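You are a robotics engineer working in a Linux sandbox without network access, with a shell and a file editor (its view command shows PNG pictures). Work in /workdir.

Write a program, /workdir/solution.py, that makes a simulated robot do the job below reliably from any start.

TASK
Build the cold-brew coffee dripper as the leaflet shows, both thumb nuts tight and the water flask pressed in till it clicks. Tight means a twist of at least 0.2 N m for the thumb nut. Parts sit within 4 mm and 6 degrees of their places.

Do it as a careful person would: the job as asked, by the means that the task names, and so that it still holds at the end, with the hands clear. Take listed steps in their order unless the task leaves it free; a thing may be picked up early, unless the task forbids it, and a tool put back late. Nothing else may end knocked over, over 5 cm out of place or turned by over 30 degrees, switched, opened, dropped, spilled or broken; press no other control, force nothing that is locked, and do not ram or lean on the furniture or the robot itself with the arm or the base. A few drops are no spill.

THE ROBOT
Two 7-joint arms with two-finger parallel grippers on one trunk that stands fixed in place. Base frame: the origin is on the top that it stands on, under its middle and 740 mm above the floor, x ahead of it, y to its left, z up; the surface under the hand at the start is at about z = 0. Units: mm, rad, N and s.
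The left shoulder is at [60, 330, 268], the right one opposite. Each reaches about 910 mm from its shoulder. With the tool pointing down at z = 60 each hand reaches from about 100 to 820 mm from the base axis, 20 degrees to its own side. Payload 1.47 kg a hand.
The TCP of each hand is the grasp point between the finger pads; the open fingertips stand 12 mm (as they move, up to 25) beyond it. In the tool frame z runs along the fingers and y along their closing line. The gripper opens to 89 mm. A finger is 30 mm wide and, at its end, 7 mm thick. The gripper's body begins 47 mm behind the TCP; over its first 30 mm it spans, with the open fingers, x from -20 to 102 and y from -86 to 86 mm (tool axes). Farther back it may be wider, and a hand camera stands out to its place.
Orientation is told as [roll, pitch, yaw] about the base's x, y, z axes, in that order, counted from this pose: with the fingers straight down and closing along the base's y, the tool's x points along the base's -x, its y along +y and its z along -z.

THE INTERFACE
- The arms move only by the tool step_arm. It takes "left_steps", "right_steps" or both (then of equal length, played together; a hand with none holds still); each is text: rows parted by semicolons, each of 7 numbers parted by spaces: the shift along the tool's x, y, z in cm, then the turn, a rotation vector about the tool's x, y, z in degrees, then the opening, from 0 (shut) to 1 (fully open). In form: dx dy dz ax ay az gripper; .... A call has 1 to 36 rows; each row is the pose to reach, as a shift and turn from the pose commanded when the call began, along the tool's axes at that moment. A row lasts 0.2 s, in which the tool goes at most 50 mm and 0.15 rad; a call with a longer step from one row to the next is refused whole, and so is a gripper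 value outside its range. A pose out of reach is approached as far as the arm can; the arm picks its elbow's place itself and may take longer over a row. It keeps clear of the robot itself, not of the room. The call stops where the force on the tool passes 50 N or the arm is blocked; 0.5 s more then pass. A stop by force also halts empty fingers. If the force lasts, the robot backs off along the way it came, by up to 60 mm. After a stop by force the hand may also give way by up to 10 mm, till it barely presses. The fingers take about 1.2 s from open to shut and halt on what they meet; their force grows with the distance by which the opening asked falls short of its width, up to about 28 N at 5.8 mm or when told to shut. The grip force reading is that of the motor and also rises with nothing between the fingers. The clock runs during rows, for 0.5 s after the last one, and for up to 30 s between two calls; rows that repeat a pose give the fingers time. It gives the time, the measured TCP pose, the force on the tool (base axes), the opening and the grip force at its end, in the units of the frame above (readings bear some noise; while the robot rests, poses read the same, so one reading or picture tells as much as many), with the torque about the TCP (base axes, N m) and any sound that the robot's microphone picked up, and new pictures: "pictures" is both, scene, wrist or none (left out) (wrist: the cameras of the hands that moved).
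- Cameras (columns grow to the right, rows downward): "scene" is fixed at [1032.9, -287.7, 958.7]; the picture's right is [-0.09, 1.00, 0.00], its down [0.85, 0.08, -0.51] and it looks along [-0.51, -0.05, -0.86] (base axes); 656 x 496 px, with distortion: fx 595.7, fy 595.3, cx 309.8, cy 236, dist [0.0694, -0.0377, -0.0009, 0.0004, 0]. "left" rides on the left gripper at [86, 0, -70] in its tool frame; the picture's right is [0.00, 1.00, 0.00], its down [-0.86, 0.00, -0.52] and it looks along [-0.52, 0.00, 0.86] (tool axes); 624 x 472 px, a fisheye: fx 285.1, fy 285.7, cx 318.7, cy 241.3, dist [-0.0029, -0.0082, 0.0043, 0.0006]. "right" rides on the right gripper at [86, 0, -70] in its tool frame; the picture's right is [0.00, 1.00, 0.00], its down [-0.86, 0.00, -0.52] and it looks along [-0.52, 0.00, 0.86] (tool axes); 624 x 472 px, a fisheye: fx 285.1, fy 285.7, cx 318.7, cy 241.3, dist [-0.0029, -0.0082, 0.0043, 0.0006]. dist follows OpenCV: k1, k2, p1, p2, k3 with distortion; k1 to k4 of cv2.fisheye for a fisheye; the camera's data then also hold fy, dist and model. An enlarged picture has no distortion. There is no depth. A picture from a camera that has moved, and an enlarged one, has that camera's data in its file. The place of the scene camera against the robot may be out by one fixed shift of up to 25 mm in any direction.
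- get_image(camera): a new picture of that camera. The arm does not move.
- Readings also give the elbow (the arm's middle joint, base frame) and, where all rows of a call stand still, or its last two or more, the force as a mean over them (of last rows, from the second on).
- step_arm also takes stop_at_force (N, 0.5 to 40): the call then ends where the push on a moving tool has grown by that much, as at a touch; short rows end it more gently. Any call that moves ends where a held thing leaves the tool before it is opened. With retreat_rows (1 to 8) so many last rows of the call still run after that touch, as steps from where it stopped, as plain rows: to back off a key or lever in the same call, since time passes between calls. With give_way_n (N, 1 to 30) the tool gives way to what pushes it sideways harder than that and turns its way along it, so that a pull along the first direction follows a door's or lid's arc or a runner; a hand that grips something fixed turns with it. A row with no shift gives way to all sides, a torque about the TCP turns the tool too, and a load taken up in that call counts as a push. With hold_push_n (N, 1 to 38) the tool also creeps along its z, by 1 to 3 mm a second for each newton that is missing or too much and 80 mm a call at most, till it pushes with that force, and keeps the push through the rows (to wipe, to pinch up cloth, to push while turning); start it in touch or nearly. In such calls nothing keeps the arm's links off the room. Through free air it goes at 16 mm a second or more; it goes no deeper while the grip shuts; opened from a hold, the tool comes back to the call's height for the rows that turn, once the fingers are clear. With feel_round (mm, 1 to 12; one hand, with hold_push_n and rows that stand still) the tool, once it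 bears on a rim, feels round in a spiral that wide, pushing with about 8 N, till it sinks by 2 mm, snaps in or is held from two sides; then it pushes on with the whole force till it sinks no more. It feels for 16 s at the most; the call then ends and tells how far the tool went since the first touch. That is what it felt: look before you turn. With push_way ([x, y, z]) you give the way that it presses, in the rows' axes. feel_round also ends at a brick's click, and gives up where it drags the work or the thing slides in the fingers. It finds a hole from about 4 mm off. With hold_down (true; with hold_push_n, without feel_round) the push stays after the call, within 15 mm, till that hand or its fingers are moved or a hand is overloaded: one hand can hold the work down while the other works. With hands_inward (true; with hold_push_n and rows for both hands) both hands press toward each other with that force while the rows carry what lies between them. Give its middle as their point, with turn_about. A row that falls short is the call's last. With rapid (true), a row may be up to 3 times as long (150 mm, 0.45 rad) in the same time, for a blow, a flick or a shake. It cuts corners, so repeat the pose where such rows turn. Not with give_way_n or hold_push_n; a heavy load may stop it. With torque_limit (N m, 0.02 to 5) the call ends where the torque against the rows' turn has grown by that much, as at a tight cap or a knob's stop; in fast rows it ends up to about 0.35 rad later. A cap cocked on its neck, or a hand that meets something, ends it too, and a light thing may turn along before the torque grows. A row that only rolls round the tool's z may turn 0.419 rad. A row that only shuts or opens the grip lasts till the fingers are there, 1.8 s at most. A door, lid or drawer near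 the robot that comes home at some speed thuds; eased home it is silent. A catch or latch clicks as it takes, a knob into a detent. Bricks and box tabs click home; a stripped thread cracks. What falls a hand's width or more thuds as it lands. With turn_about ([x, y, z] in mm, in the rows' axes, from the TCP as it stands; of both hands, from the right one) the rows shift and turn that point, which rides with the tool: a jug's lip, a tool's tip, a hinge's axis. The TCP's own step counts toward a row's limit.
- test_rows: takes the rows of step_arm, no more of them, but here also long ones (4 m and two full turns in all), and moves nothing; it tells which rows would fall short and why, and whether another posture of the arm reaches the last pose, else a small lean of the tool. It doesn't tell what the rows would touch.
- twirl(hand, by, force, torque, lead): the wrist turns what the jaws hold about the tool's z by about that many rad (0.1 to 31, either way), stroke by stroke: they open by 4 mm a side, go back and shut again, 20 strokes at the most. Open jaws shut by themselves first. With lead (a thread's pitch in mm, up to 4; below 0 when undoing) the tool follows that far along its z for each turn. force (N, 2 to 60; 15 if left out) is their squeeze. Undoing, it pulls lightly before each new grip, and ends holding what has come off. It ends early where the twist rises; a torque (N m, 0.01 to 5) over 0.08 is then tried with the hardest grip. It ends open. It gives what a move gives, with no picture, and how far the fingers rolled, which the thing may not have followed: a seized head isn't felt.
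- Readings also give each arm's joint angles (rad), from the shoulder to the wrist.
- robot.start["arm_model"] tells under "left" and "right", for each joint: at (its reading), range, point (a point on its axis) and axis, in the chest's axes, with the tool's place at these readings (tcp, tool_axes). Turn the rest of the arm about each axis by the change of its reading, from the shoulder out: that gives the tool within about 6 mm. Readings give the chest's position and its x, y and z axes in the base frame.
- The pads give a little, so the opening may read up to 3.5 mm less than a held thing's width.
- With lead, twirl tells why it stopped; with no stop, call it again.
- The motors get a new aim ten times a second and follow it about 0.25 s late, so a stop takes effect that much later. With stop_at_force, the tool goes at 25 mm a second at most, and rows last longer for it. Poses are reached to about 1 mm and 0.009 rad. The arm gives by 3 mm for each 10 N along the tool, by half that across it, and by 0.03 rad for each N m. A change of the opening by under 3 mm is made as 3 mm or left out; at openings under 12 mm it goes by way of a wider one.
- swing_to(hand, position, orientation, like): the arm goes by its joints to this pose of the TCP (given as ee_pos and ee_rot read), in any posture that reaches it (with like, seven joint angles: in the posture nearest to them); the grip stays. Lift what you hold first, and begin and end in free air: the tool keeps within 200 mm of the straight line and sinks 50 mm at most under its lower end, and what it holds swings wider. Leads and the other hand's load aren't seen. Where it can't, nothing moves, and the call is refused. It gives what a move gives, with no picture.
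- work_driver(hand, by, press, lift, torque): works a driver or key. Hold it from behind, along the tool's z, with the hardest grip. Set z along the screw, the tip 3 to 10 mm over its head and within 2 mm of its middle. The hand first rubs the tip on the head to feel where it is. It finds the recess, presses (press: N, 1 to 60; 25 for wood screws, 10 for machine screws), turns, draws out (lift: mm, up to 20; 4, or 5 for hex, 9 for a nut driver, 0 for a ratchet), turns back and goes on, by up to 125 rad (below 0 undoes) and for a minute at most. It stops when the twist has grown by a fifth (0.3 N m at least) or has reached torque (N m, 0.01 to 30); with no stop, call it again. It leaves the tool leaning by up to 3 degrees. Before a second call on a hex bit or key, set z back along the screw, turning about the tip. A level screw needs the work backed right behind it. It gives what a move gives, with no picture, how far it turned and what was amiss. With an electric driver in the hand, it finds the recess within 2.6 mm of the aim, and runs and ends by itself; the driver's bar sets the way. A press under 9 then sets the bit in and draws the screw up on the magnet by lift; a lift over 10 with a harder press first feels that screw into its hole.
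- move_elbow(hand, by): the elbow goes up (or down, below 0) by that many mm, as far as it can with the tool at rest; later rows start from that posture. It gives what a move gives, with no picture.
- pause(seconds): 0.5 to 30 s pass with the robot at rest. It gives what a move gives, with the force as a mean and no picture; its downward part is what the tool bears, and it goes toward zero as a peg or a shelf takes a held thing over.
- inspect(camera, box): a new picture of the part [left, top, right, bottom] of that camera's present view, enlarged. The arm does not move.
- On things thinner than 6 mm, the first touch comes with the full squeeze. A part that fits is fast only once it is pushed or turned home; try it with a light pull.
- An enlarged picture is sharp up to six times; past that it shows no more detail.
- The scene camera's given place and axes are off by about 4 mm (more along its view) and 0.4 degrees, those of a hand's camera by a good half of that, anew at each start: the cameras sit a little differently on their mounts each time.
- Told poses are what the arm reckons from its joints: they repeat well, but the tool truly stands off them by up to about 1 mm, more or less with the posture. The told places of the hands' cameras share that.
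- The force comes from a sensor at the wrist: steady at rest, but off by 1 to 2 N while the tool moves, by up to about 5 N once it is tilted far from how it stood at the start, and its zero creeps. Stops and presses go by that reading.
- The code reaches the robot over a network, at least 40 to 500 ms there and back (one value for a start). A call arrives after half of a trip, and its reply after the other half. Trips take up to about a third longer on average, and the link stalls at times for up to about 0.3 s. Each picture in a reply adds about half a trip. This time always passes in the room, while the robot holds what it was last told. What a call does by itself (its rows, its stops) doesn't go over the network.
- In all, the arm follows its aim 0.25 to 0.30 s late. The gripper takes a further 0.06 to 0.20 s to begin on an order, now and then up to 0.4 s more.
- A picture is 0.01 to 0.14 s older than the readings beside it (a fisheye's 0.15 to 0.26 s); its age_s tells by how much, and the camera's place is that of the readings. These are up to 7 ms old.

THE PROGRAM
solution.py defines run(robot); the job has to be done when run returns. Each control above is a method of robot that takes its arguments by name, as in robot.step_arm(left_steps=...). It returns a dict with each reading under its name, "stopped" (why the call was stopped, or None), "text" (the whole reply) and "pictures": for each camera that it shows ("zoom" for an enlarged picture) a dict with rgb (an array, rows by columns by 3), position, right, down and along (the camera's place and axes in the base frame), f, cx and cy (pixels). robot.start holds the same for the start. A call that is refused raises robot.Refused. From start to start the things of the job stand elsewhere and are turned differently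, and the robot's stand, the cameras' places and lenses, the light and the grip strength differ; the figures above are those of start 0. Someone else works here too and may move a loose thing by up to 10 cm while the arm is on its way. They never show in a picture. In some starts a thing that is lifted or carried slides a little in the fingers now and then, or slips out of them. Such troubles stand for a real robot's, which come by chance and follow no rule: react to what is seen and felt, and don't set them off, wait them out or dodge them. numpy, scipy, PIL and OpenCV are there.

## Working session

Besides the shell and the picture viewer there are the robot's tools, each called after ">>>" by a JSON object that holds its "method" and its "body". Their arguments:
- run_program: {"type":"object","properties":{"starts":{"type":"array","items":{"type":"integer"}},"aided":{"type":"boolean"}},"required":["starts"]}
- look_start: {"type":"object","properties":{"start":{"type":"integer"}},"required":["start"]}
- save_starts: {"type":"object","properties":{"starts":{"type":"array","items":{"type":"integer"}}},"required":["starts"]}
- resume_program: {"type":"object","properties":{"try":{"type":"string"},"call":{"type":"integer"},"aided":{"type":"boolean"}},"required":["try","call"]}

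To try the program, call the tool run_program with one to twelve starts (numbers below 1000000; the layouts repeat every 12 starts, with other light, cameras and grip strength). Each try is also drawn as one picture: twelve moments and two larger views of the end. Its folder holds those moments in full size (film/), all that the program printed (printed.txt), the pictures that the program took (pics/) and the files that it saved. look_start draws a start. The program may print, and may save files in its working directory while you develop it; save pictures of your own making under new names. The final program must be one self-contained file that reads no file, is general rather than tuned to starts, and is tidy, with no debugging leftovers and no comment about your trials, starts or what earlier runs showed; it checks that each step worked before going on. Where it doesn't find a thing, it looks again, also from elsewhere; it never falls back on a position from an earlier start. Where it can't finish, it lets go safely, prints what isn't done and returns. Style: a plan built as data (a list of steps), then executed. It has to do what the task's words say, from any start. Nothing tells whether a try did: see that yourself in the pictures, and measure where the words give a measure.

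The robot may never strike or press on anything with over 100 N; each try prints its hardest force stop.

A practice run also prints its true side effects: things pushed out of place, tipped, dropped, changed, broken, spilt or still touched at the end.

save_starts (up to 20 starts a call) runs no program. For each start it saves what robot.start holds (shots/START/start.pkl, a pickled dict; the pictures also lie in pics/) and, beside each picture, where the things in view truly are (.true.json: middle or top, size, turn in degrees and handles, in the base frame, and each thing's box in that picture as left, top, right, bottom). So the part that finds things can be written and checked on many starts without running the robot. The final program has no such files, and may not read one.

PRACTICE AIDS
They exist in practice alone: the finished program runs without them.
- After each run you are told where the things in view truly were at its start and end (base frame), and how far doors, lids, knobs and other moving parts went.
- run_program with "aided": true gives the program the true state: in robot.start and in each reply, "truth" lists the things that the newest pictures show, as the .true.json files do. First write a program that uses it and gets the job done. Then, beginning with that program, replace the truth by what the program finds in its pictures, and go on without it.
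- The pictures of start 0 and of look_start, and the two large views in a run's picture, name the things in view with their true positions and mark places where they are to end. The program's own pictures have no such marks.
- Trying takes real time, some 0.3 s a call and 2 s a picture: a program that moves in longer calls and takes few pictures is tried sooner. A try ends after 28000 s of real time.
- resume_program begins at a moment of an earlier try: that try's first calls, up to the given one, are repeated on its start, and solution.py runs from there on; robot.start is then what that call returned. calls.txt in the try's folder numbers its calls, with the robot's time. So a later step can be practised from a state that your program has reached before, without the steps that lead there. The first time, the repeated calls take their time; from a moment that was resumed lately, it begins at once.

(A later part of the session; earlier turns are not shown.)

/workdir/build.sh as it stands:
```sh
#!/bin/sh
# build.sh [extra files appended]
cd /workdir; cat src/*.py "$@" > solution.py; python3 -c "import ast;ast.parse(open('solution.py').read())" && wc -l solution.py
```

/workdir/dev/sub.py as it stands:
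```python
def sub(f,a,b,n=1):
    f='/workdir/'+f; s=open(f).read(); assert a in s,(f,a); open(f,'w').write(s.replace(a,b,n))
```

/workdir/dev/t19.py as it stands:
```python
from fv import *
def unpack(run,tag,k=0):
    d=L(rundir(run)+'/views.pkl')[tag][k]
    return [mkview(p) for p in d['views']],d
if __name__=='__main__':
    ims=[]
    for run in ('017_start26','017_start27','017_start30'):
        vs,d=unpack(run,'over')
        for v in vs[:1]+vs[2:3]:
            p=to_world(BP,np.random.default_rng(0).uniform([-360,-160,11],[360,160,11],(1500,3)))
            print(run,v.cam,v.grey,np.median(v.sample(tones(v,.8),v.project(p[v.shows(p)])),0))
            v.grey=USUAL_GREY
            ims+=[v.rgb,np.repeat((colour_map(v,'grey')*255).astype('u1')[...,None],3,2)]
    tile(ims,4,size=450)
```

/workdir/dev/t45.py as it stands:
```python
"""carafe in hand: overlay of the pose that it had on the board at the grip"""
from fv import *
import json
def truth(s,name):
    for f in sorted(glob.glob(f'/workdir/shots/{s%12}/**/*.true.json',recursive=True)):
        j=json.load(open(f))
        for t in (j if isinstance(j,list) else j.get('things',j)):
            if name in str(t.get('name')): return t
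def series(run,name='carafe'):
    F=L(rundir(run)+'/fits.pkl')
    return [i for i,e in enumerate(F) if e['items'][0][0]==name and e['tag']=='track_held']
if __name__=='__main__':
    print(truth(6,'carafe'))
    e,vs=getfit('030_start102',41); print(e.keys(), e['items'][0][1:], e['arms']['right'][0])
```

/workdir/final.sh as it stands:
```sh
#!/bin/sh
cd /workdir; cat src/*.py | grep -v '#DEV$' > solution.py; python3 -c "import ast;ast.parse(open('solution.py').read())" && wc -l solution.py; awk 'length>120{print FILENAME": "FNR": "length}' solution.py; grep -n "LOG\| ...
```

```bash
cd /workdir && ls src dev | head -100 && wc -l src/* && cat src/33_finding.py
```

```text
dev:
base.py
cal0r.pkl
cal7.pkl
col.pkl
col.py
e1.py
e2.py
e3.py
e4.py
e5.py
e6.py
e7.py
e8.py
e9.py
fake.py
fv.py
grid.py
keep.pkl
kin.py
leaf.py
lib0.py
log.py
m1.py
m2.py
m3.py
m4.py
m5.py
m6.py
meas.py
mkref.py
mont.py
only_survey.py
p1.py
probe1.py
probe_world.py
quick.py
rec.pkl
ref.pkl
ref.py
refdata.py
solution_026.py
solution_029.py
solution_030.py
st1.py
st2.py
st3.py
st4.py
stuck.pkl
sub.py
survey0.py
sv.py
t1.py
t10.py
t11.py
t12.py
t13.py
t14.py
t15.py
t15b.sh
t16.py
t17.py
t18.py
t19.py
t2.py
t20.py
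t21.py
t22.py
t23.py
t24.py
t25.py
t26.py
t27.py
t28.py
t29.py
t3.py
t4.py
t40.py
t41.py
t42.py
t43.py
t44.py
t45.py
t46.py
t47.py
t48.py
t49.py
t5.py
t50.py
t51.py
t6.py
t7.py
t8.py
t9.py
v.py
x1.py
x_swing.py
x_swing2.py

src:
    15 src/00_head.py
   314 src/10_geometry.py
   124 src/20_parts.py
   216 src/30_vision.py
   252 src/33_finding.py
   167 src/40_arm.py
   429 src/50_planning.py
   189 src/60_rig.py
   355 src/70_scout.py
   473 src/80_work.py
    30 src/90_plan.py
  2564 total
# ---------------------------------------------------------------- finding things

USUAL_GREY = np.array([0.155, -0.02, 4.45])     # warmth, redness and brightness of the parts board
COLOURS = {                                     # their ranges against the board's, and how softly these end
    "grey": [((-0.25, 0.17), (-0.12, 0.12), (-1, 0.7))],
    "paper": [((-0.08, 0.16), (-0.08, 0.1), (0.1, 2))],
    "beech": [((0.32, 0.62), (-0.07, 0.06), (-0.7, 2))],
    "walnut": [((0.26, 0.9), (0.075, 1), (-3, 0))],
    "brass": [((0.56, 9), (-9, 0.02), (-3, 2)), ((0.05, 9), (-9, -0.03), (0.55, 2))],
    "green": [((-0.12, 0.42), (-0.3, -0.04), (-0.6, 0.3))],
    "blue": [((-9, -0.09), (-1, 0.03), (-1, 0.4)), ((-9, 0.1), (-0.06, -0.015), (-0.8, -0.25))],
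    "coffee": [((0.03, 0.4), (0.03, 0.4), (-1.5, -0.5))],
    "steel": [((-0.15, 0.1), (-0.05, 0.08), (0, 2))],
}
COLOUR_SOFTNESS = (0.02, 0.012, 0.05)


def tones(view, sigma):
    """Warmth, redness and brightness of each pixel."""
    logs = np.log(np.maximum(np.exp(view.smooth(sigma)) - 16, 1))
    return logs @ np.float32([[0.55, 0.83, 1 / 3], [0.28, -1.38, 1 / 3], [-0.83, 0.55, 1 / 3]])


def colour_map(view, colour):
    """How well each pixel has a colour, from 0 to 1."""
    tone = tones(view, 0.8 if view.model else 1.4) - np.float32(USUAL_GREY if colour == "grey" else view.grey)
    likeness = np.max([np.prod([np.clip(0.5 + np.minimum(tone[..., k] - low, high - tone[..., k]) / (2 * soft), 0, 1)
                                for k, ((low, high), soft) in enumerate(zip(box, COLOUR_SOFTNESS))], 0)
                       for box in COLOURS[colour]], 0)
    if colour == "steel":
        scale = view.focal[0] / np.linalg.norm(view.eye - [*view.eye[:2] / 2, 0])
        level = tone[..., 2] * 100 + 128
        usual = cv2.medianBlur(np.clip(level, 0, 255).astype(np.uint8), min(int(25 * scale), 100) * 2 + 1)
        likeness *= np.clip((level - usual - 5) / 6, 0, 1)
        likeness = cv2.morphologyEx(likeness, cv2.MORPH_CLOSE, np.ones((int(4 * scale) + 1,) * 2))
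    return likeness.astype(np.float32)


def sharpness(view, points):
    """How much a view tells about places: it falls with the size of a pixel there."""
    return 1 / (0.8 + np.linalg.norm(points - view.eye, axis=-1) / view.focal[0]) ** 2


class Poll:
    """A grid of places over the table, and where they show in the views."""

    def __init__(self, views, area, reach, known, step=7.0, heights=(10, 25, 42, 60)):
        self.step, self.heights = step, heights
        lines = [np.arange(-half, half + 1, step) for half in reach]
        self.places = to_world(area, np.stack(np.meshgrid(*lines, heights, indexing="ij"), -1))
        self.ballots = []
        for view in views:
            seen = view.shows(self.places.reshape(-1, 3), as_blinds(known)).reshape(self.places.shape[:-1])
            self.ballots.append((view, view.project(self.places[seen]), seen, sharpness(view, self.places[seen])))

    def votes(self, colour, alike=()):
        """The weight of the views that show a colour at each place, and of all that show no alike body there."""
        votes, voters = np.zeros((2, *self.places.shape[:-1]))
        for view, pixels, seen, weights in self.ballots:
            weights = weights * (1 - view.sample(view.cover(alike), pixels))
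            votes[seen] += weights * view.sample(colour_map(view, colour), pixels)
            voters[seen] += weights
        return votes, voters

    def sheet(self, kind):
        """The merit and the pose of the best match of a thing's big face."""
        corner, along, across = SHEETS[kind]
        votes, voters = self.votes(kind.colour)
        votes = (2 * votes - 0.8 * voters) / (voters + 0.05)
        u, v = np.meshgrid(*(np.arange(-45, side + 45, 7) / side for side in np.linalg.norm([along, across], axis=1)))
        points = corner + u.reshape(-1, 1) * along + v.reshape(-1, 1) * across
        inside = (np.maximum(np.abs(u - 0.5), np.abs(v - 0.5)) < 0.5).ravel()
        weights = np.where(inside, 1 / inside.sum(), -0.6 / (~inside).sum()) * (points[:, 2] > 0)
        levels = np.argmin(np.abs(points[:, 2:] - self.heights), 1)
        half, best = int((kind.shape.reach + 70) / self.step), (-np.inf, None)
        for axes in spin(2, np.radians(np.arange(0, 360 / kind.folds, 3))):
            cells = np.round(points @ axes[:2].T / self.step).astype(int) + half
            stencil = np.zeros((2 * half + 1, 2 * half + 1, len(self.heights)))
            np.add.at(stencil, (*cells.T, levels), weights)
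            merits = sum(cv2.filter2D(votes[..., k], -1, stencil[..., k], borderType=cv2.BORDER_CONSTANT)
                         for k in set(levels))
            if merits.max() > best[0]:
                best = merits.max(), frame(self.places[..., 0, :].reshape(-1, 3)[np.argmax(merits)] * [1, 1, 0], axes)
        return best

    def spots(self, kind, known, count):
        """The places with most of a kind's colour that no known body accounts for."""
        votes, voters = self.votes(kind.colour, [body for body in known if body.kind.colour in (kind.colour, "paper")])
        votes = (votes / (voters + 0.15)) ** 2
        size = np.sort(kind.shape.box[1] - kind.shape.box[0])[1] / self.step
        taken = gaps(self.places, [body for body in known if body.kind.colour != "grey"], 9) < 7
        near, far = (ndimage.gaussian_filter(votes * ~taken, (size * s, size * s, 0)) for s in (0.3, 1.0))
        votes = near - 0.8 * far
        peaks = votes == ndimage.maximum_filter(votes, (int(size) + 3, int(size) + 3, 7))
        order = np.argsort(-votes[peaks])[:count]
        return [place for place, vote in zip(self.places[peaks][order], votes[peaks][order])
                if vote > 0.12 * votes.max()]


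class Patch:
    """The edges, sorted by direction, and the colour that a view shows on a plane that faces it."""

    def __init__(self, view, kind, middle, cell, known):
        along = unit(middle - view.eye)
        self.camera = frame(view.eye, turn_onto(Z, along))
        self.zoom = np.linalg.norm(middle - view.eye) / cell
        self.half = int(kind.shape.reach * 1.25 / cell) + 16
        steps = np.arange(-self.half, self.half + 1) * cell
        plane = middle + steps[:, None, None] * self.camera[:3, 1] + steps[:, None] * self.camera[:3, 0]
        pixels = view.project(plane)
        density = view.focal[0] / self.zoom
        tone = view.sample(view.smooth(max(0.7, round(density) / 2)), pixels)
        front = (view.eye + (plane - view.eye) * (1 - min(kind.shape.reach, 40) / cell / self.zoom)).reshape(-1, 3)
        seen = view.shows(front, as_blinds(known)).reshape(plane.shape[:-1])
        down, right = np.gradient(tone, axis=(0, 1))
        slopes = np.array([np.linalg.norm(right * np.cos(a) + down * np.sin(a), axis=2)
                           for a in np.arange(8) * np.pi / 8])
        least = 1.2 * EDGE_SLOPE * min(density, 1.3)
        edges = slopes ** 2 / (slopes ** 2 + least ** 2) * (slopes / (slopes.max(0) + 1e-6)) ** 4
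        edges = ndimage.gaussian_filter(edges, (0, 0.7, 0.7))
        self.edges = ((edges - 0.8 * ndimage.gaussian_filter(edges, (0, 4, 4))) * seen).ravel()
        self.colour = np.where(seen, view.sample(colour_map(view, kind.colour), pixels), 0.4).ravel()
        core = slice(self.half // 2, -self.half // 2)
        self.weight = sharpness(view, middle) * seen[core, core].mean()

    def cells(self, points):
        p = to_local(self.camera, points)
        return p[:, :2] / np.maximum(p[:, 2:], 1) * self.zoom

    def index(self, cells, limit):
        cells = np.clip(np.round(cells), -limit, limit).astype(int)
        return cells[:, 1] * (2 * self.half + 1) + cells[:, 0]

    def scores(self, kind, pose, shifts):
        """How well a part at pose, moved by each of the shifts, matches."""
        eye = unit(to_local(pose, self.camera[:3, 3]) - kind.shape.centroid)
        bearing = np.arctan2(eye[1], eye[0])
        if not kind.folds:
            pose, bearing = pose @ frame(axes=spin(2, bearing)), 0
        grain = 0.2 if kind.folds else 0.07
        points, tangents, skin = sketch(kind, round(bearing / grain) * grain, round(np.arcsin(eye[2]) / grain) * grain)
        middle = to_world(pose, kind.shape.centroid)
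        moves = self.index(self.cells(middle + shifts), 14)[:, None] + len(self.colour) // 2
        cells = self.cells(to_world(pose, points))
        run = self.cells(to_world(pose, points + tangents)) - cells
        bins = np.round(np.arctan2(run[:, 0], -run[:, 1]) / np.pi * 8).astype(int) % 8
        edges = self.edges[moves + self.index(cells, self.half - 14) + bins * len(self.colour)].mean(1)
        colour = self.colour[moves + self.index(self.cells(to_world(pose, skin)), self.half - 14)].mean(1)
        return self.weight * (edges + 0.3 * colour)


@functools.cache
def sketch(kind, bearing, rise):
    """A few of a kind's edges as seen from one direction, and a few points within it."""
    shape = kind.shape
    points, tangents = shape.edges(shape.centroid + heading(bearing, rise) * (250 + 3 * shape.reach), shape.reach / 20)
    some = np.linspace(0, len(points) - 1, 100).astype(int)
    skin = shape.skin(shape.reach / 8)
    skin = skin[np.random.default_rng(0).integers(len(skin), size=50)]
    return points[some], tangents[some], skin + 0.1 * (shape.centroid - skin)


@functools.cache
def attitudes(kind):
    """The ways in which a thing may be turned where it lies."""
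    if not kind.folds:
        k = np.arange(300)
        return np.array([turn_onto(Z, heading(a, b)) for a, b in zip(k * 2.39996, np.arcsin(1 - k / 149.5))])
    pitches = np.radians([90, 78, 102, 66, 114] if kind is POST else [0])
    yaws = np.radians(np.arange(0, 180 if kind.folds == 2 else 360, 4))
    return np.array([spin(2, yaw) @ spin(1, pitch) for yaw in yaws for pitch in pitches])


def best_views(views, middle, known, count):
    """The sharpest views of a place that see it from unlike sides."""
    views = [view for view in views if view.shows(middle[None] + [0, 0, 15], as_blinds(known))[0]]
    merits = np.array([sharpness(view, middle) for view in views])
    chosen = []
    while len(chosen) < min(count, len(views)):
        chosen.append(views[np.argmax(merits)])
        merits *= [min(1, angle_between(view.eye - middle, chosen[-1].eye - middle) / 0.7) for view in views]
    return chosen


def guesses(kind, views, middle, known, count):
    """The unlike poses near a place at which a kind matches the views best."""
    step, turns = max(2.5, kind.shape.reach / 25), attitudes(kind)
    steps = np.arange(-4, 5) * step
    shifts = np.array(list(itertools.product(steps, steps, steps[1:-1] if kind.grip else [0])))
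    for _ in range(5):
        patches = [Patch(view, kind, middle, step / 2, known) for view in views]
        poses = [frame(middle - axes @ kind.shape.centroid, axes) for axes in turns]
        scores = np.array([sum(patch.scores(kind, pose, shifts) for patch in patches) for pose in poses])
        shift = shifts[np.argmax(scores.max(0))]
        if np.abs(shift).max() < 3.5 * step:
            break
        middle = middle + shift
    merits, found = scores.max(1), []
    for _ in range(count):
        best = np.argmax(merits)
        found.append(shifted(poses[best], shifts[np.argmax(scores[best])]))
        axis = 0 if kind.folds in (1, 2) else 2
        merits[angle_between(turns[:, :, axis], turns[best, :, axis]) < 0.45] = -np.inf
    return found


def colour_share(kind, pose, views, known):
    """How much of a part has its colour in the views."""
    skin = to_world(pose, sketch(kind, 0, 0)[2])
    samples = [view.sample(colour_map(view, kind.colour), view.project(skin[view.shows(skin, as_blinds(known))]))
               for view in views]
    return np.concatenate([[0], *samples]).mean()


def look_alikes(kind, pose):
    """Poses with much the same outline: a post that is slid along itself, a round part that is turned end for end."""
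    if kind is POST:
        return [pose @ frame(Z * slide) for slide in range(-105, 106, 15) if slide]
    return [] if kind.folds else [pose @ frame(Z * sum(kind.grip[:2]), spin(0, np.pi))]


def unrest(kind, pose, known):
    """What speaks against a pose at which a part floats, or sinks into something."""
    gap = gaps(to_world(pose, kind.shape.skin(kind.shape.reach / 8)), known).min()
    return 0.04 * max(0, abs(gap) - 1.5) + 0.08 * max(0, -3 - gap)


def recognise(kind, views, middle, known):
    """The merit and the pose of the best match of a kind near a place."""
    standing = [body for body in known if body.kind not in (BOARD, TABLE)]
    if not kind.grip:
        middle = np.array([*middle[:2], kind.shape.centroid[2] + BOARD_TOP])
    views, size = best_views(views, middle, standing, 4), max(1, kind.shape.reach / 60)

    def refined(pose):
        belief = Belief(pose, (10, 10, 10 if kind.grip else 1), (0.2 if kind.grip else 0.003,) * 2 + (0.2,),
                        frame(kind.shape.middle))
        agreement = fit([(kind.shape, belief)], views, as_blinds(standing), (4 * size, 2.5 * size, 1.5 * size, 1.5))
        return (agreement + 0.4 * colour_share(kind, belief.pose, views, standing)
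                - (unrest(kind, belief.pose, known) if kind.grip else 0), belief.pose)

    if not views:
        return 0.0, None
    best = max(map(refined, guesses(kind, views, middle, standing, 1 if kind.folds else 3)), key=merit_of)
    return max([best, *map(refined, look_alikes(kind, best[1]))], key=merit_of)


def merit_of(find):
    return find[0]
```

```bash
cd /workdir && cat src/20_parts.py && cat dev/t50.py dev/t51.py
```

```text
# ---------------------------------------------------------------- the kit (mm; z is up in the finished dripper)


@dataclass(eq=False)
class Kind:
    name: str
    shape: Shape
    colour: str = ""
    folds: int = 0          # equal turns about z; 0 for a round part
    grip: tuple = ()        # lowest z, highest z and width of the stretch that the pads take
    leans: tuple = (0, -15, 15, -30, 30, -45, 45, -60, 60, -75, -90, 90, -135, 135)    # degrees from the tool to -z
    play: tuple = ((0.4, 0.4, 0.3), (0.003, 0.003, 0.004))     # how far (mm, rad) it may stand off its place
    stands: bool = True     # whether it stays upright on a flat top
    clarity: float = 1.0    # how well its edges show; less for glass


def turned(profile, plain=()):
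    return Shape(Lathe(profile, plain=plain))


def block(length, width, x, y, bottom, top):
    return Slab([rectangle(length, width, x, y)], bottom, top)


def ring(inner, outer, bottom, top, centre=(0, 0)):
    return Lathe([(inner, bottom), (outer, bottom), (outer, top), (inner, top)], centre)


SPAN = 75.1
BOARD_TOP = 11.0
SOCKETS = [rectangle(16.8, 16.8, x) for x in (SPAN, -SPAN)]

PLINTH = Kind("plinth", Shape(Slab([rectangle(210, 110, corner=12.5), *SOCKETS], 2, 34), ring(30.15, 34, 34, 38.1)),
              "walnut", 2, play=(1e-3, 1e-5))
POST = Kind("post", Shape(block(16, 16, 0, 0, 0, 122), block(12, 12, 0, 0, 122, 222),
                          Lathe([(0, 222), (3.7, 222), (3.7, 245), (2.7, 246), (0, 246)], plain=(1, 2))),
            "beech", 4, (62, 121, 16), (-45, -55, -65, -90, 75, 90), (0.3, (0.006, 0.006, 0.02)), False)
WIDE_SHELF = Kind("wide shelf", Shape(Slab([shelf_outline(190, 34, 8.5, 37), circle(23.3),
                                            rectangle(13, 13, SPAN), rectangle(13, 13, -SPAN)], 0.3, 10)),
                  "walnut", 2, (0, 10, 74), (0,))
NARROW_SHELF = Kind("narrow shelf", Shape(Slab([shelf_outline(190, 34, 8.5, 27), circle(13.4),
                                                circle(4.5, SPAN), circle(4.5, -SPAN)], 0.3, 10)),
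                    "walnut", 2, (0, 10, 54), (0,))
CARAFE = Kind("carafe", turned([(0, 0), (26, 0), (29, 3), (29, 53), (23, 68.5), (25, 78.4), (23, 78.4), (21, 68.5),
                                (27, 53), (27, 4), (0, 4)], plain=(2, 3, 4, 6, 7, 8, 9)),
              "green", 0, (3, 51, 58), clarity=0.8)
GLASS = Kind("grounds glass", turned([(0, 0), (21.3, 0), (22.5, 1.4), (22.5, 22), (27.5, 22), (27.5, 70), (25, 70),
                                      (25, 45.1), (0, 45.1)], plain=(1,)),
             "coffee", 0, (22, 70, 55), clarity=0.85)
SIEVE = Kind("sieve", turned([(0, 0), (22.9, 0), (22.9, 2.7), (22.1, 3.1), (3, 3.1), (3, 24), (8, 24), (8, 39),
                              (7, 40), (0, 40)], plain=(2,)),
             "steel", 0, (24, 39, 16))
NUT = Kind("thumb nut", turned([(4.25, 0), (9, 0), (9, 4), (13.6, 4), (13.6, 16), (4.25, 16)]),
           "brass", 0, (4, 16, 27), (0, -20, 20, -40, 40, -62, 62, -90, 90, -118, 118, 180))
VALVE = Kind("valve", turned([(0, 0), (1.4, 0), (3, 9), (12.7, 9), (12.7, 28), (20.75, 28), (20.75, 46), (16.3, 46),
                              (15.4, 45), (15.4, 32), (0, 32)], plain=(2, 9)),
             "brass", 0, (28, 46, 41.5), stands=False)
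FLASK = Kind("flask", turned([(0, 0), (14.2, 0), (15, 0.8), (15, 16.7), (29, 27.8), (29, 85), (26.5, 85), (26.5, 30),
                              (0, 30)], plain=(1, 7)),
             "blue", 0, (28, 85, 58), clarity=0.82)
LID = Kind("lid", turned([(0, 0), (25.8, 0), (25.8, 7), (29, 7), (29, 12), (28, 13), (7.9, 13), (10, 28), (8, 30),
                          (0, 30)], plain=(1, 2, 5)),
           "walnut", 0, (15, 29, 20))

TALL_HOLDER, LOW_HOLDER = (300, -110), (300, -25)
TABLE = Kind("table", Shape(Ground()))
BOARD = Kind("parts board", Shape(block(740, 340, 0, 0, 0, BOARD_TOP)), "grey", 2)
FIXTURES = Kind("rails and holders",
                Shape(block(10, 115, -100, -92.5, BOARD_TOP, 19), block(10, 115, 60, -92.5, BOARD_TOP, 21),
                      block(180, 10, -255, 95, BOARD_TOP, 19), block(180, 10, -255, -15, BOARD_TOP, 19),
                      ring(13.4, 19, BOARD_TOP, 39, TALL_HOLDER), ring(15.8, 22, BOARD_TOP, 23, LOW_HOLDER)),
                "", 1)
LEAFLET = Kind("leaflet", Shape(Taper((0, -210, 210, -99, -93), (267, -210, 210, 37, 43)),
                                Taper((0, -210, 210, -97, 97), (6, -210, 210, -97, 97))), "paper", 1)
SHEETS = {BOARD: ((-370, -170, BOARD_TOP), (740, 0, 0), (0, 340, 0)),     # a corner and the sides of the big face
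          LEAFLET: ((-210, -99, 0), (420, 0, 0), (0, 136, 267))}
MAST = Kind("mast", Shape(Lathe([(0, 0), (52, 0), (52, 55), (42, 75), (30, 100), (0, 100)]),
                          block(190, 56, -12, 0, 100, 130), Taper((130, -22, 20, -18, 18), (900, -140, 20, -18, 18))))
STAND = Kind("arm base", turned([(0, 0), (63, 0), (63, 12), (46, 12), (46, 320), (0, 320)]))

BERTH = Kind("room round an arm's base that the robot keeps its hands out of",
             turned([(0, 0), (86, 0), (86, 92), (72, 118), (72, 320), (0, 320)]))
FENCE = Kind("room that the cameras don't search",
             Shape(Slab([rectangle(3000, 3000), rectangle(1600, 1580, 400)], 0, 900)))
BEYOND = Kind("room far from the board, where other furniture may stand",
              Shape(Slab([rectangle(3000, 3000), rectangle(1800, 1140)], 0, 190)))
HAZE = Kind("room that unseen things may take",
            Shape(Slab([rectangle(2400, 2400), circle(250, 60, y=330), circle(250, 60, y=-330)], 0, 290)))
CROWD = Kind("room that unseen parts may take", Shape(block(1000, 620, 0, 0, 0, 90)))


@dataclass(eq=False)
class Body:
    kind: Kind
    pose: np.ndarray
    home: np.ndarray = None     # its pose on the plinth, once it is part of the dripper

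    @property
    def shape(self):
        return self.kind.shape

    @property
    def middle(self):
        return to_world(self.pose, self.shape.middle)

    @property
    def tilt(self):
        return angle_between(self.pose[:3, 2], Z)


def gaps(points, bodies, limit=28.0):
    """Distances from points to the nearest of the bodies; limit where that is farther."""
    flat = points.reshape(-1, 3)
    least = np.full(len(flat), float(limit))
    low, high = flat.min(0), flat.max(0)
    for body in bodies:
        corners = to_world(body.pose, body.shape.corners)
        start, end = corners.min(0) - limit, corners.max(0) + limit
        if np.all(start < high) and np.all(end > low):
            near = np.flatnonzero(np.all((flat > start) & (flat < end), 1))
            least[near] = np.minimum(least[near], body.shape.distance(to_local(body.pose, flat[near])))
    return least.reshape(points.shape[:-1])


"""carafe recognition in the logged tour views, old against new profile"""
from t45 import *
from t19 import unpack
import unittest.mock as _m; G=best_fit.__globals__; G["LOG"]=_m.MagicMock()
OLD=turned([(0, 0), (27, 0), (29, 2), (29, 51), (22, 69), (24, 77), (24, 79), (22, 79),(20, 69), (27, 51), (27, 4), (0, 4)],(1, 3, 4, 5, 7, 8, 9, 10)); NEW=CARAFE.shape
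def one(run):
    vs,d=unpack(run,'tour'); s=int(run.split('start')[1]); t=truth(s,'carafe'); c=np.array(t['centre'])
    known=[Body(BYNAME.get(m,TABLE),q) for m,q in d['bodies']]; out=[]
    for sh in (OLD,NEW):
        k=Kind('carafe',sh,'green',0,(3,51,58),clarity=.8)
        m,p=recognise(k,vs,c+[3,-3,2],known)
        out.append('%.2f err %.1f tilt %3.0f'%(m,np.linalg.norm(Body(k,p).middle-c),np.degrees(Body(k,p).tilt)))
    View.smooth.cache_clear(); colour_map.cache_clear()
    return f"{run} L{s%12} true tilt {t['tilt']} | "+' | '.join(out)
from multiprocessing import Pool
for r in Pool(2).imap(one,[d.split('/')[-1] for d in sorted(glob.glob('/workdir/runs/0[23][09]_start*')) if int(d.split('/')[-1][:3])>28]): print(r)
"""carafe recognition in the logged tour views, old against new profile"""
from t45 import *
from t19 import unpack
import unittest.mock as _m; G=best_fit.__globals__; G["LOG"]=_m.MagicMock()
OLD=turned([(0, 0), (27, 0), (29, 2), (29, 51), (22, 69), (24, 77), (24, 79), (22, 79),(20, 69), (27, 51), (27, 4), (0, 4)],(1, 3, 4, 5, 7, 8, 9, 10)); NEW=CARAFE.shape
old_edges=Lathe.edges
def edges(s,eye,spacing):
    P,T=old_edges(s,eye,spacing); P,T=[P],[T]; eye=eye-s.centre
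    for k in getattr(s,'soft',()):
        r,z=s.profile[k]; a=np.linspace(0,2*np.pi,max(8,int(2*np.pi*r/spacing)),endpoint=False)
        out=np.stack([np.cos(a),np.sin(a),0*a],1); dr=out@eye-r; dz=eye[2]-z
        f=[dr*d[1]-dz*d[0] for d in (s.profile[k]-s.profile[k-1],s.profile[k+1]-s.profile[k])]
        m=f[0]*f[1]<0; P.append(out[m]*r+Z*z+s.centre); T.append(np.cross(Z,out[m]))
    return np.vstack(P),np.vstack(T)
Lathe.edges=edges
P=[(0,0),(26,0),(29,3),(29,53),(23,68.5),(25,78.4),(23,78.4),(21,68.5),(27,53),(27,4),(0,4)]
def mk(plain,soft):
    sh=turned(P,plain); sh.solids[0].soft=soft; return sh
SH=[OLD,NEW,mk((2,3,4,6,7,8,9),(2,3)),mk((1,2,3,4,6,7,8,9),(1,2,3)),mk((2,3,4,6,7,8,9),(2,3,4,6,7,8,9))]
def one(run):
    vs,d=unpack(run,'tour'); s=int(run.split('start')[1]); t=truth(s,'carafe'); c=np.array(t['centre'])
    known=[Body(BYNAME.get(m,TABLE),q) for m,q in d['bodies']]; out=[]
    for sh in SH:
        k=Kind('carafe',sh,'green',0,(3,51,58),clarity=.8)
        m,p=recognise(k,vs,c+[3,-3,2],known)
        out.append('%.2f e%.1f t%3.0f'%(m,np.linalg.norm(Body(k,p).middle-c),np.degrees(Body(k,p).tilt)))
    View.smooth.cache_clear(); colour_map.cache_clear()
    return f"{run} L{s%12} true tilt {t['tilt']} | "+' | '.join(out)
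from multiprocessing import Pool
for r in Pool(2).imap(one,[d.split('/')[-1] for d in sorted(glob.glob('/workdir/runs/0[23][09]_start*')) if int(d.split('/')[-1][:3])>28]): print(r)
```

```bash
cd /workdir && grep -n "look_alikes" -r src && sed -n 1,140p src/10_geometry.py | grep -n "class Lathe" && grep -n "class Lathe" -A62 src/10_geometry.py && cat dev/sub.py build.sh final.sh
```

```text
src/70_scout.py:152:        poses = [body.pose, *(look_alikes(POST, body.pose) if body.kind is POST else ())]
src/70_scout.py:206:            merit, pose = self.measure(body, views, [body.pose, *look_alikes(body.kind, body.pose)], (3,))
src/33_finding.py:216:def look_alikes(kind, pose):
src/33_finding.py:246:    return max([best, *map(refined, look_alikes(kind, best[1]))], key=merit_of)
```

```bash
cd /workdir && cat src/70_scout.py
```

```text
# ---------------------------------------------------------------- looking

SURE = 0.5          # share of a part's edges that agree where it truly is
CERTAIN = 0.65      # share that another thing doesn't reach
LIKELY = 0.33       # merit of a match that is worth a closer look
PLAYS = (1.2, 3, 7, 3, 3, 7, 7)                 # how far (mm) a thing is taken to be off, fit after fit
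TIPS = (0, 0.3, -0.3, 0.6, -0.6, 0.9, -0.9)     # how far (rad) a part is taken to have tipped between the pads


def with_axis_across(grip, kind):
    """A grip as flat pads leave it: the part's axis midway between them, a flat side on each."""
    middle = Z * np.mean(kind.grip[:2])
    axes = turn_onto(grip[:3, 2], unit(grip[:3, 2] * [1, 0, 1])) @ grip[:3, :3]
    if kind.folds == 4:
        axes = axes @ spin(2, -wrap(4 * np.arctan2(axes[1, 0], axes[1, 1])) / 4)
    return frame(to_world(grip, middle) * [1, 0, 1] - axes @ middle, axes)


def grip_belief(arm, play, tip):
    """Where a held part may be, if it has tipped (rad) about the closing line and can have slid by play (mm)."""
    kind, closing = arm.held.kind, unit(arm.grip[1, :3] * [1, 1, 0])
    pivot = frame(Z * np.mean(kind.grip[:2]), np.array([np.cross(closing, Z), closing, Z]).T)
    return Belief(arm.held.pose @ pivot @ frame(axes=spin(1, tip)) @ inverse(pivot), (play, 0.5, play),
                  (0.012, play / 30, play / 30 if kind.folds == 2 else 0.012), pivot)


def loose_belief(kind, pose, play, rise):
    """Where a part at rest may be, if it can be off by play sideways and by rise upwards (mm)."""
    return Belief(pose, (play, play, rise), (rise / 30, rise / 30, play / 30), frame(kind.shape.middle, pose[:3, :3].T))


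def flat_belief(pose, play):
    return Belief(pose, (play, play, 1), (0.003, 0.003, play / 150))


def yaw_of(direction):
    return np.arctan2(direction[1], direction[0])


def levelled(pose):
    return frame(pose[:3, 3], spin(2, yaw_of(pose[:3, 0])))


def leaning_through(pose, hole, clearance=1.0):
    """A post's pose, leant no more than it takes for the post to pass through a hole."""
    hole = to_local(pose, hole)
    excess = max(0, 1 - clearance / (np.hypot(*hole[:2]) + 1e-9))
    return pose @ frame(axes=turn_onto(Z, hole * [excess, excess, 1]))


def distinctness(kind, pose, views):
    """How well a part's edges show in some views: less for glass, and for a nut from the side of its collar."""
    facing = [max(0, pose[:3, 2] @ unit(pose[:3, 3] - view.eye)) for view in views if kind is NUT]
    return kind.clarity / (1 + 0.2 * np.mean(facing or 0))


def around(body, margin):
    """Points that enclose a body with a margin."""
    skin = body.shape.skin(body.shape.reach / 8)
    return to_world(body.pose, skin + margin * unit(skin - body.shape.middle))


class Scout:
    """Keeps track of things that are near where they are thought to be."""

    def __init__(self, rig):
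        self.rig, self.planner, self.bodies, self.one = rig, rig.planner, rig.planner.bodies, rig.planner.one

    def dripper(self):
        return [body for body in self.bodies if body.home is not None]

    def blinds(self, *ignored):
        return as_blinds([body for body in self.bodies if body not in ignored and body.kind not in (TABLE, BOARD)])

    def aim(self, arm, point, distance, rise, bearing, ignored=()):
        """Aims an empty hand's camera at a point, from a direction in degrees; tells whether it could."""
        self.rig.withdraw(arm, FULL_GAP)
        joints = self.planner.vantage(arm, point, distance, np.radians(rise), np.radians(bearing), ignored)
        if joints is None:
            return False
        try:
            self.rig.swing(arm, joints)
        except NoWay:
            return False
        return True

    def lookout(self, point, distance, rise, bearing, ignored=()):
        """Aims the camera of whichever empty hand can at a point; gives that arm, or None."""
        for arm in self.rig.arms.values():
            if arm.held or not arm.calibrated and self.planner.vantage(
                    arm, point, distance, np.radians(rise), np.radians(bearing), ignored) is None:
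                continue
            self.prepare(arm)
            if self.aim(arm, point, distance, rise, bearing, ignored):
                return arm
        return None

    def calibrate(self, arm, play):
        """Finds how a hand's camera truly sits, from views of the plinth, which may be off by play (mm)."""
        plinth, views = self.one(PLINTH), []
        for rise, bearing in ((80, 180), (55, 225), (55, 135), (55, 45), (55, -45)):
            if self.aim(arm, plinth.middle, max(290, self.height() + 120), rise, bearing, self.dripper()):
                views.append(self.rig.close_up(arm.side, around(plinth, play)))
        belief, correction = flat_belief(plinth.pose, play), Belief(np.eye(4), 3, 0.007)
        agreement = fit([(plinth.shape, belief)], views, self.blinds(plinth), (2 * play, 7, 5, 3, 2, 1.2, 0.8, 0.6),
                        [0.3] * len(views), correction)
        LOG.keep([(plinth.shape, belief)], play); LOG.fit(views, agreement); LOG.say("cal", correction.departure, belief.pose[:3, 3])  #DEV
        if agreement < CERTAIN:
            raise Astray(plinth, "isn't where it seemed")
        self.rig.corrections[arm.side] = self.rig.corrections[arm.side] @ correction.pose
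        self.move_dripper(belief.pose)
        arm.calibrated = True

    def tune(self, camera, views):
        """Takes the tone of the board as a camera's grey."""
        grid = list(itertools.product(range(-360, 361, 15), range(-160, 161, 15), [BOARD_TOP]))
        points = to_world(self.one(BOARD).pose, grid)
        samples = [view.sample(tones(view, 0.8), view.project(points[view.shows(points)])) for view in views]
        self.rig.greys[camera] = np.median(np.vstack(samples), 0)
        for view in views:
            view.grey = self.rig.greys[camera]
        colour_map.cache_clear()

    def prepare(self, arm):
        if not arm.calibrated:
            self.calibrate(arm, 2)
            self.tune(arm.side, [self.rig.picture(arm.side)])

    def height(self):
        return max(to_world(part.pose, part.shape.corners)[:, 2].max() for part in self.dripper())

    def move_dripper(self, pose):
        for part in self.dripper():
            part.pose = levelled(pose) @ part.home

    def measure(self, body, views, poses, plays):
        """How well a part agrees with the views, and where, when it is fitted from the best of some first poses."""
        finds = []
        for k, start in enumerate(poses):
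            def items(play):
                return [(body.shape, loose_belief(body.kind, start, play, play if len(views) > 1 else 0.8))]

            agreement, (pose,) = best_fit(items, views, self.blinds(body), (3,) if k else plays)
            doubt = unrest(body.kind, pose, self.planner.things(body)) * (len(views) > 1) + 0.03 * bool(k)
            finds.append((agreement / distinctness(body.kind, pose, views) - doubt, pose))
            LOG.hush = True  #DEV
        LOG.hush = False; len(poses) > 1 and LOG.say("   alikes", np.array([m for m, p in finds]))  #DEV
        return max(finds, key=merit_of)

    def track(self, view, body):
        """Measures a part that isn't held; tells whether it was seen."""
        poses = [body.pose, *(look_alikes(POST, body.pose) if body.kind is POST else ())]
        merit, pose = self.measure(body, [view], poses, PLAYS)
        if merit > SURE:
            body.pose = pose
        return merit > SURE

    def track_held(self, view, arm):
        """Measures how a part lies in the hand; tells whether it was seen."""
        body, finds = arm.held, []
        for tip in TIPS:
            agreement, (pose,) = best_fit(lambda play: [(body.shape, grip_belief(arm, play, tip))], [view],
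                                          self.blinds(body), (3, 7) if tip else (0.3, *PLAYS, 12, 12, 12))
            finds.append((agreement / body.kind.clarity - 0.08 * bool(tip), pose))
            if finds[-1][0] > 0.75:
                break
        merit, pose = max(finds, key=merit_of)
        if merit > SURE:
            arm.hold(body, pose)
        return merit > SURE

    def track_dripper(self, views, near, plays=PLAYS):
        """Measures the dripper near a point: it may sway as a whole, and each part in its play."""
        parts = self.dripper()

        def items(play):
            motion = Belief(np.eye(4), play, play / 250, frame(near))
            return [(part.shape, Belief(part.pose, *(np.multiply(own, min(1, play)) for own in part.kind.play),
                                        rides_on=motion)) for part in parts]

        agreement, poses = best_fit(items, views, self.blinds(*parts), plays)
        if agreement > SURE:
            for part, pose in zip(parts, poses):
                part.pose = pose
            for post, shelf in itertools.product(parts, parts):
                if post.kind is POST and shelf.kind is NARROW_SHELF:
                    post.pose = leaning_through(post.pose, to_world(shelf.pose, post.home[:3, 3] * X))
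        return agreement > SURE

    def close_views(self, body):
        """Enlarged views of a part from unlike sides."""
        middle, views = body.middle, []
        facing = np.degrees(yaw_of(SHOULDER["right"] - middle))
        for rise, bearing in ((50, 55), (50, -55), (50, 180), (85, 0)):
            arm = self.lookout(middle, 170 + body.shape.reach, rise, facing + bearing, [body])
            if arm:
                views.append(self.rig.close_up(arm.side, around(body, 18)))
                if angle_between(views[0].eye - middle, views[-1].eye - middle) > 0.6:
                    break
        return views

    def examine(self, body):
        """Looks closely whether a loose part is about where it seems, and puts its pose right; gives the views."""
        for _ in range(2):
            views, middle = self.close_views(body), body.middle
            merit, pose = self.measure(body, views, [body.pose, *look_alikes(body.kind, body.pose)], (3,))
            if merit < 0.82:
                other = recognise(body.kind, views, middle, [known for known in self.bodies if known is not body])[1]
                if other is not None:
                    merit, pose = max((merit, pose), self.measure(body, views, [other], (3,)), key=merit_of)
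            if merit > SURE:
                body.pose = pose
            if np.linalg.norm(body.middle - middle) < 15:
                break
        return views if merit > CERTAIN else []


class Searcher(Scout):
    """Finds things whose place isn't known."""

    def find_plinth(self, views, known, spots):
        poll = Poll(views, self.one(BOARD).pose, (480, 280), [], heights=(25, 45))
        merit, pose = max([(0, None), *(recognise(PLINTH, views, spot, known)
                                        for spot in [*spots, *poll.spots(PLINTH, known, 3)])], key=merit_of)
        LOG.say("plinth", merit, pose)  #DEV
        return pose if merit > SURE else None

    def overview(self):
        """Finds the board, the leaflet and the plinth from high above."""
        for control in (self.rig.withdraw, self.rig.park):
            for side in SIDES[::-1]:
                control(self.rig.arms[side])
        arm, scene, fresh = self.rig.arms["right"], self.rig.picture("scene"), []
        for reach, bearings in ((420, (-45, 5, 55)), (620, (65, 25, -15))):
            fresh += [self.rig.picture(arm.side) for bearing in bearings
                      if self.aim(arm, SHOULDER[arm.side] * [1, 1, 0] + reach * heading(np.radians(bearing)),
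                                  520, 75, bearing + 180)]
            LOG.views("over", [scene, *fresh])  #DEV
            poll = Poll([scene, *fresh], frame((400, 0, 0)), (600, 950), [], 12, np.arange(BOARD_TOP, 300, 36))
            self.bodies[1:] = [Body(BOARD, poll.sheet(BOARD)[1])]
            self.tune("scene", [scene])
            self.tune(arm.side, fresh)
            merit, pose = poll.sheet(LEAFLET)
            self.bodies.append(Body(LEAFLET, pose))
            LOG.say("sheets", merit, *[(b.kind.name, b.pose[:3, 3], round(np.degrees(yaw_of(b.pose[:3, 0])))) for b in self.bodies[1:]])  #DEV
            pose = self.find_plinth(fresh, self.bodies, [])
            if merit > 0.4 and pose is not None:
                self.bodies.append(Body(PLINTH, pose, np.eye(4)))
                return
        raise Setback("the board, the plinth and the leaflet weren't all found")

    def tour(self, stations, distance=320):
        """Wide views of (point, rise, bearing) stations."""
        arms = (self.lookout(point, distance, rise, bearing, self.bodies) for point, rise, bearing in stations)
        return [self.rig.picture(arm.side) for arm in arms if arm]

    def rounds(self):
        """Stations from which the whole board shows, and others that show it and the table round it differently."""
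        board = self.one(BOARD).pose
        yaw = np.degrees(yaw_of(board[:3, 0]))
        return [[(to_world(board, (u, v, 20)), rise, yaw + bearing) for v, rise, bearing in sides for u in spots]
                for spots, sides in (((-280, -90, 100, 290), ((-70, 80, 90), (70, 55, -90), (0, 55, 90))),
                                     ((-330, -110, 110, 330), ((-170, 60, 0), (170, 60, 180), (0, 45, 45))),
                                     ((-420, -140, 140, 420), ((-230, 80, -90), (230, 80, 90), (0, 70, -135))))]

    def settle_board(self, views):
        """Puts the board, the table and the leaflet right, and adds the board's fixtures."""
        for body in (self.one(BOARD), self.one(LEAFLET)):
            belief = flat_belief(body.pose, 15)
            fit([(body.shape, belief)], views, self.blinds(body), (30, 20, 12, 8, 5, 3))
            LOG.say(body.kind.name, belief.pose[:3, 3], np.degrees(np.arctan2(belief.pose[1, 0], belief.pose[0, 0])))  #DEV
            body.pose = levelled(belief.pose)
        pose = self.one(TABLE).pose = self.one(BOARD).pose
        pose[2, 3] = self.one(PLINTH).pose[2, 3] - BOARD_TOP
        self.bodies.append(Body(FIXTURES, max(
            (pose, pose @ frame(axes=spin(2, np.pi))),
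            key=lambda pose: fit([(FIXTURES.shape, flat_belief(pose, 1))], views, self.blinds(), (3, 2, 1.5)))))

    def confirm(self, kind, poses):
        """Adds a part at the first of the poses where a close look shows one; tells whether it did."""
        for pose in poses:
            body, found = Body(kind, pose), False
            self.bodies.append(body)
            try:
                found = self.examine(body)
            finally:
                if not found:
                    self.bodies.remove(body)
            if found:
                return True
        return False

    def gather(self, kinds, views, poll, doubt=0):
        """Adds the parts of these kinds that show in the views; gives the kinds that don't.

        With more doubt, more and poorer matches are looked at.
        """
        LOG.views("tour", views)  #DEV
        missing = []
        for kind in kinds:
            finds = []
            for spot in poll.spots(kind, self.bodies, 5 + 2 * doubt):
                finds.append(recognise(kind, views, spot, self.bodies))
                if finds[-1][0] > 0.9 * kind.clarity:
                    break
            finds.sort(key=merit_of, reverse=True)
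            LOG.say("gather", kind.name, *[(round(m, 2), Body(kind, p).middle.round()) for m, p in finds if p is not None])  #DEV
            if not self.confirm(kind, [pose for merit, pose in finds[:3 + doubt] if merit > LIKELY / (1 + doubt)]):
                missing.append(kind)
        return missing

    def search(self, kinds, views):
        """Tours the table round after round till parts of all these kinds are found."""
        for doubt, stations in enumerate(self.rounds()):
            views = views + self.tour(stations)
            if not any(body.kind is FIXTURES for body in self.bodies):
                self.settle_board(views)
            poll = Poll(views, self.one(BOARD).pose, (560, 380), [self.one(LEAFLET)])
            kinds = self.gather(kinds, views, poll, doubt)
            if not kinds:
                return
        raise Setback("can't find the " + ", the ".join(kind.name for kind in kinds))

    def survey(self, kinds):
        """Finds all that stands on the table."""
        self.bodies[:] = [Body(TABLE, frame())]
        with self.planner.shunning(HAZE, frame()):
            self.overview()
        self.planner.shunned[1:] = [Body(BEYOND, self.one(BOARD).pose)]
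        with self.planner.shunning(CROWD, self.one(BOARD).pose):
            self.calibrate(self.rig.arms["right"], 6)
            self.search(kinds, [])

    def seek(self, kind, poses, near):
        """Finds a part that has gone astray: at one of some poses, else near a point, else anywhere."""
        with self.planner.shunning(CROWD, self.one(BOARD).pose):
            if not self.confirm(kind, poses):
                views = self.tour([(near * [1, 1, 0] + 20 * Z, 55, bearing) for bearing in (45, 135, 225, 315)])
                poll = Poll(views, frame(near * [1, 1, 0]), (150, 150), [self.one(LEAFLET)],
                            heights=np.arange(10, self.height() + 50, 16))
                if self.gather([kind], views, poll):
                    self.search([kind], views)

    def seek_dripper(self):
        """Finds the dripper again, which may have been moved."""
        plinth, height = self.one(PLINTH), self.height()
        with self.planner.shunning(HAZE, frame(Z * (height - HAZE.shape.box[1, 2]))):
            views = self.tour([(plinth.middle, 60, bearing) for bearing in (45, 135, 225, 315)], height + 220)
        pose = self.find_plinth(views, [body for body in self.bodies if body.home is None], [plinth.middle])
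        if pose is None:
            raise Setback("can't find the plinth")
        self.move_dripper(pose @ frame(axes=spin(2, np.pi * (pose[:3, 0] @ plinth.pose[:3, 0] < 0))))
        self.calibrate(next(arm for arm in self.rig.arms.values() if not arm.held), 4)
```

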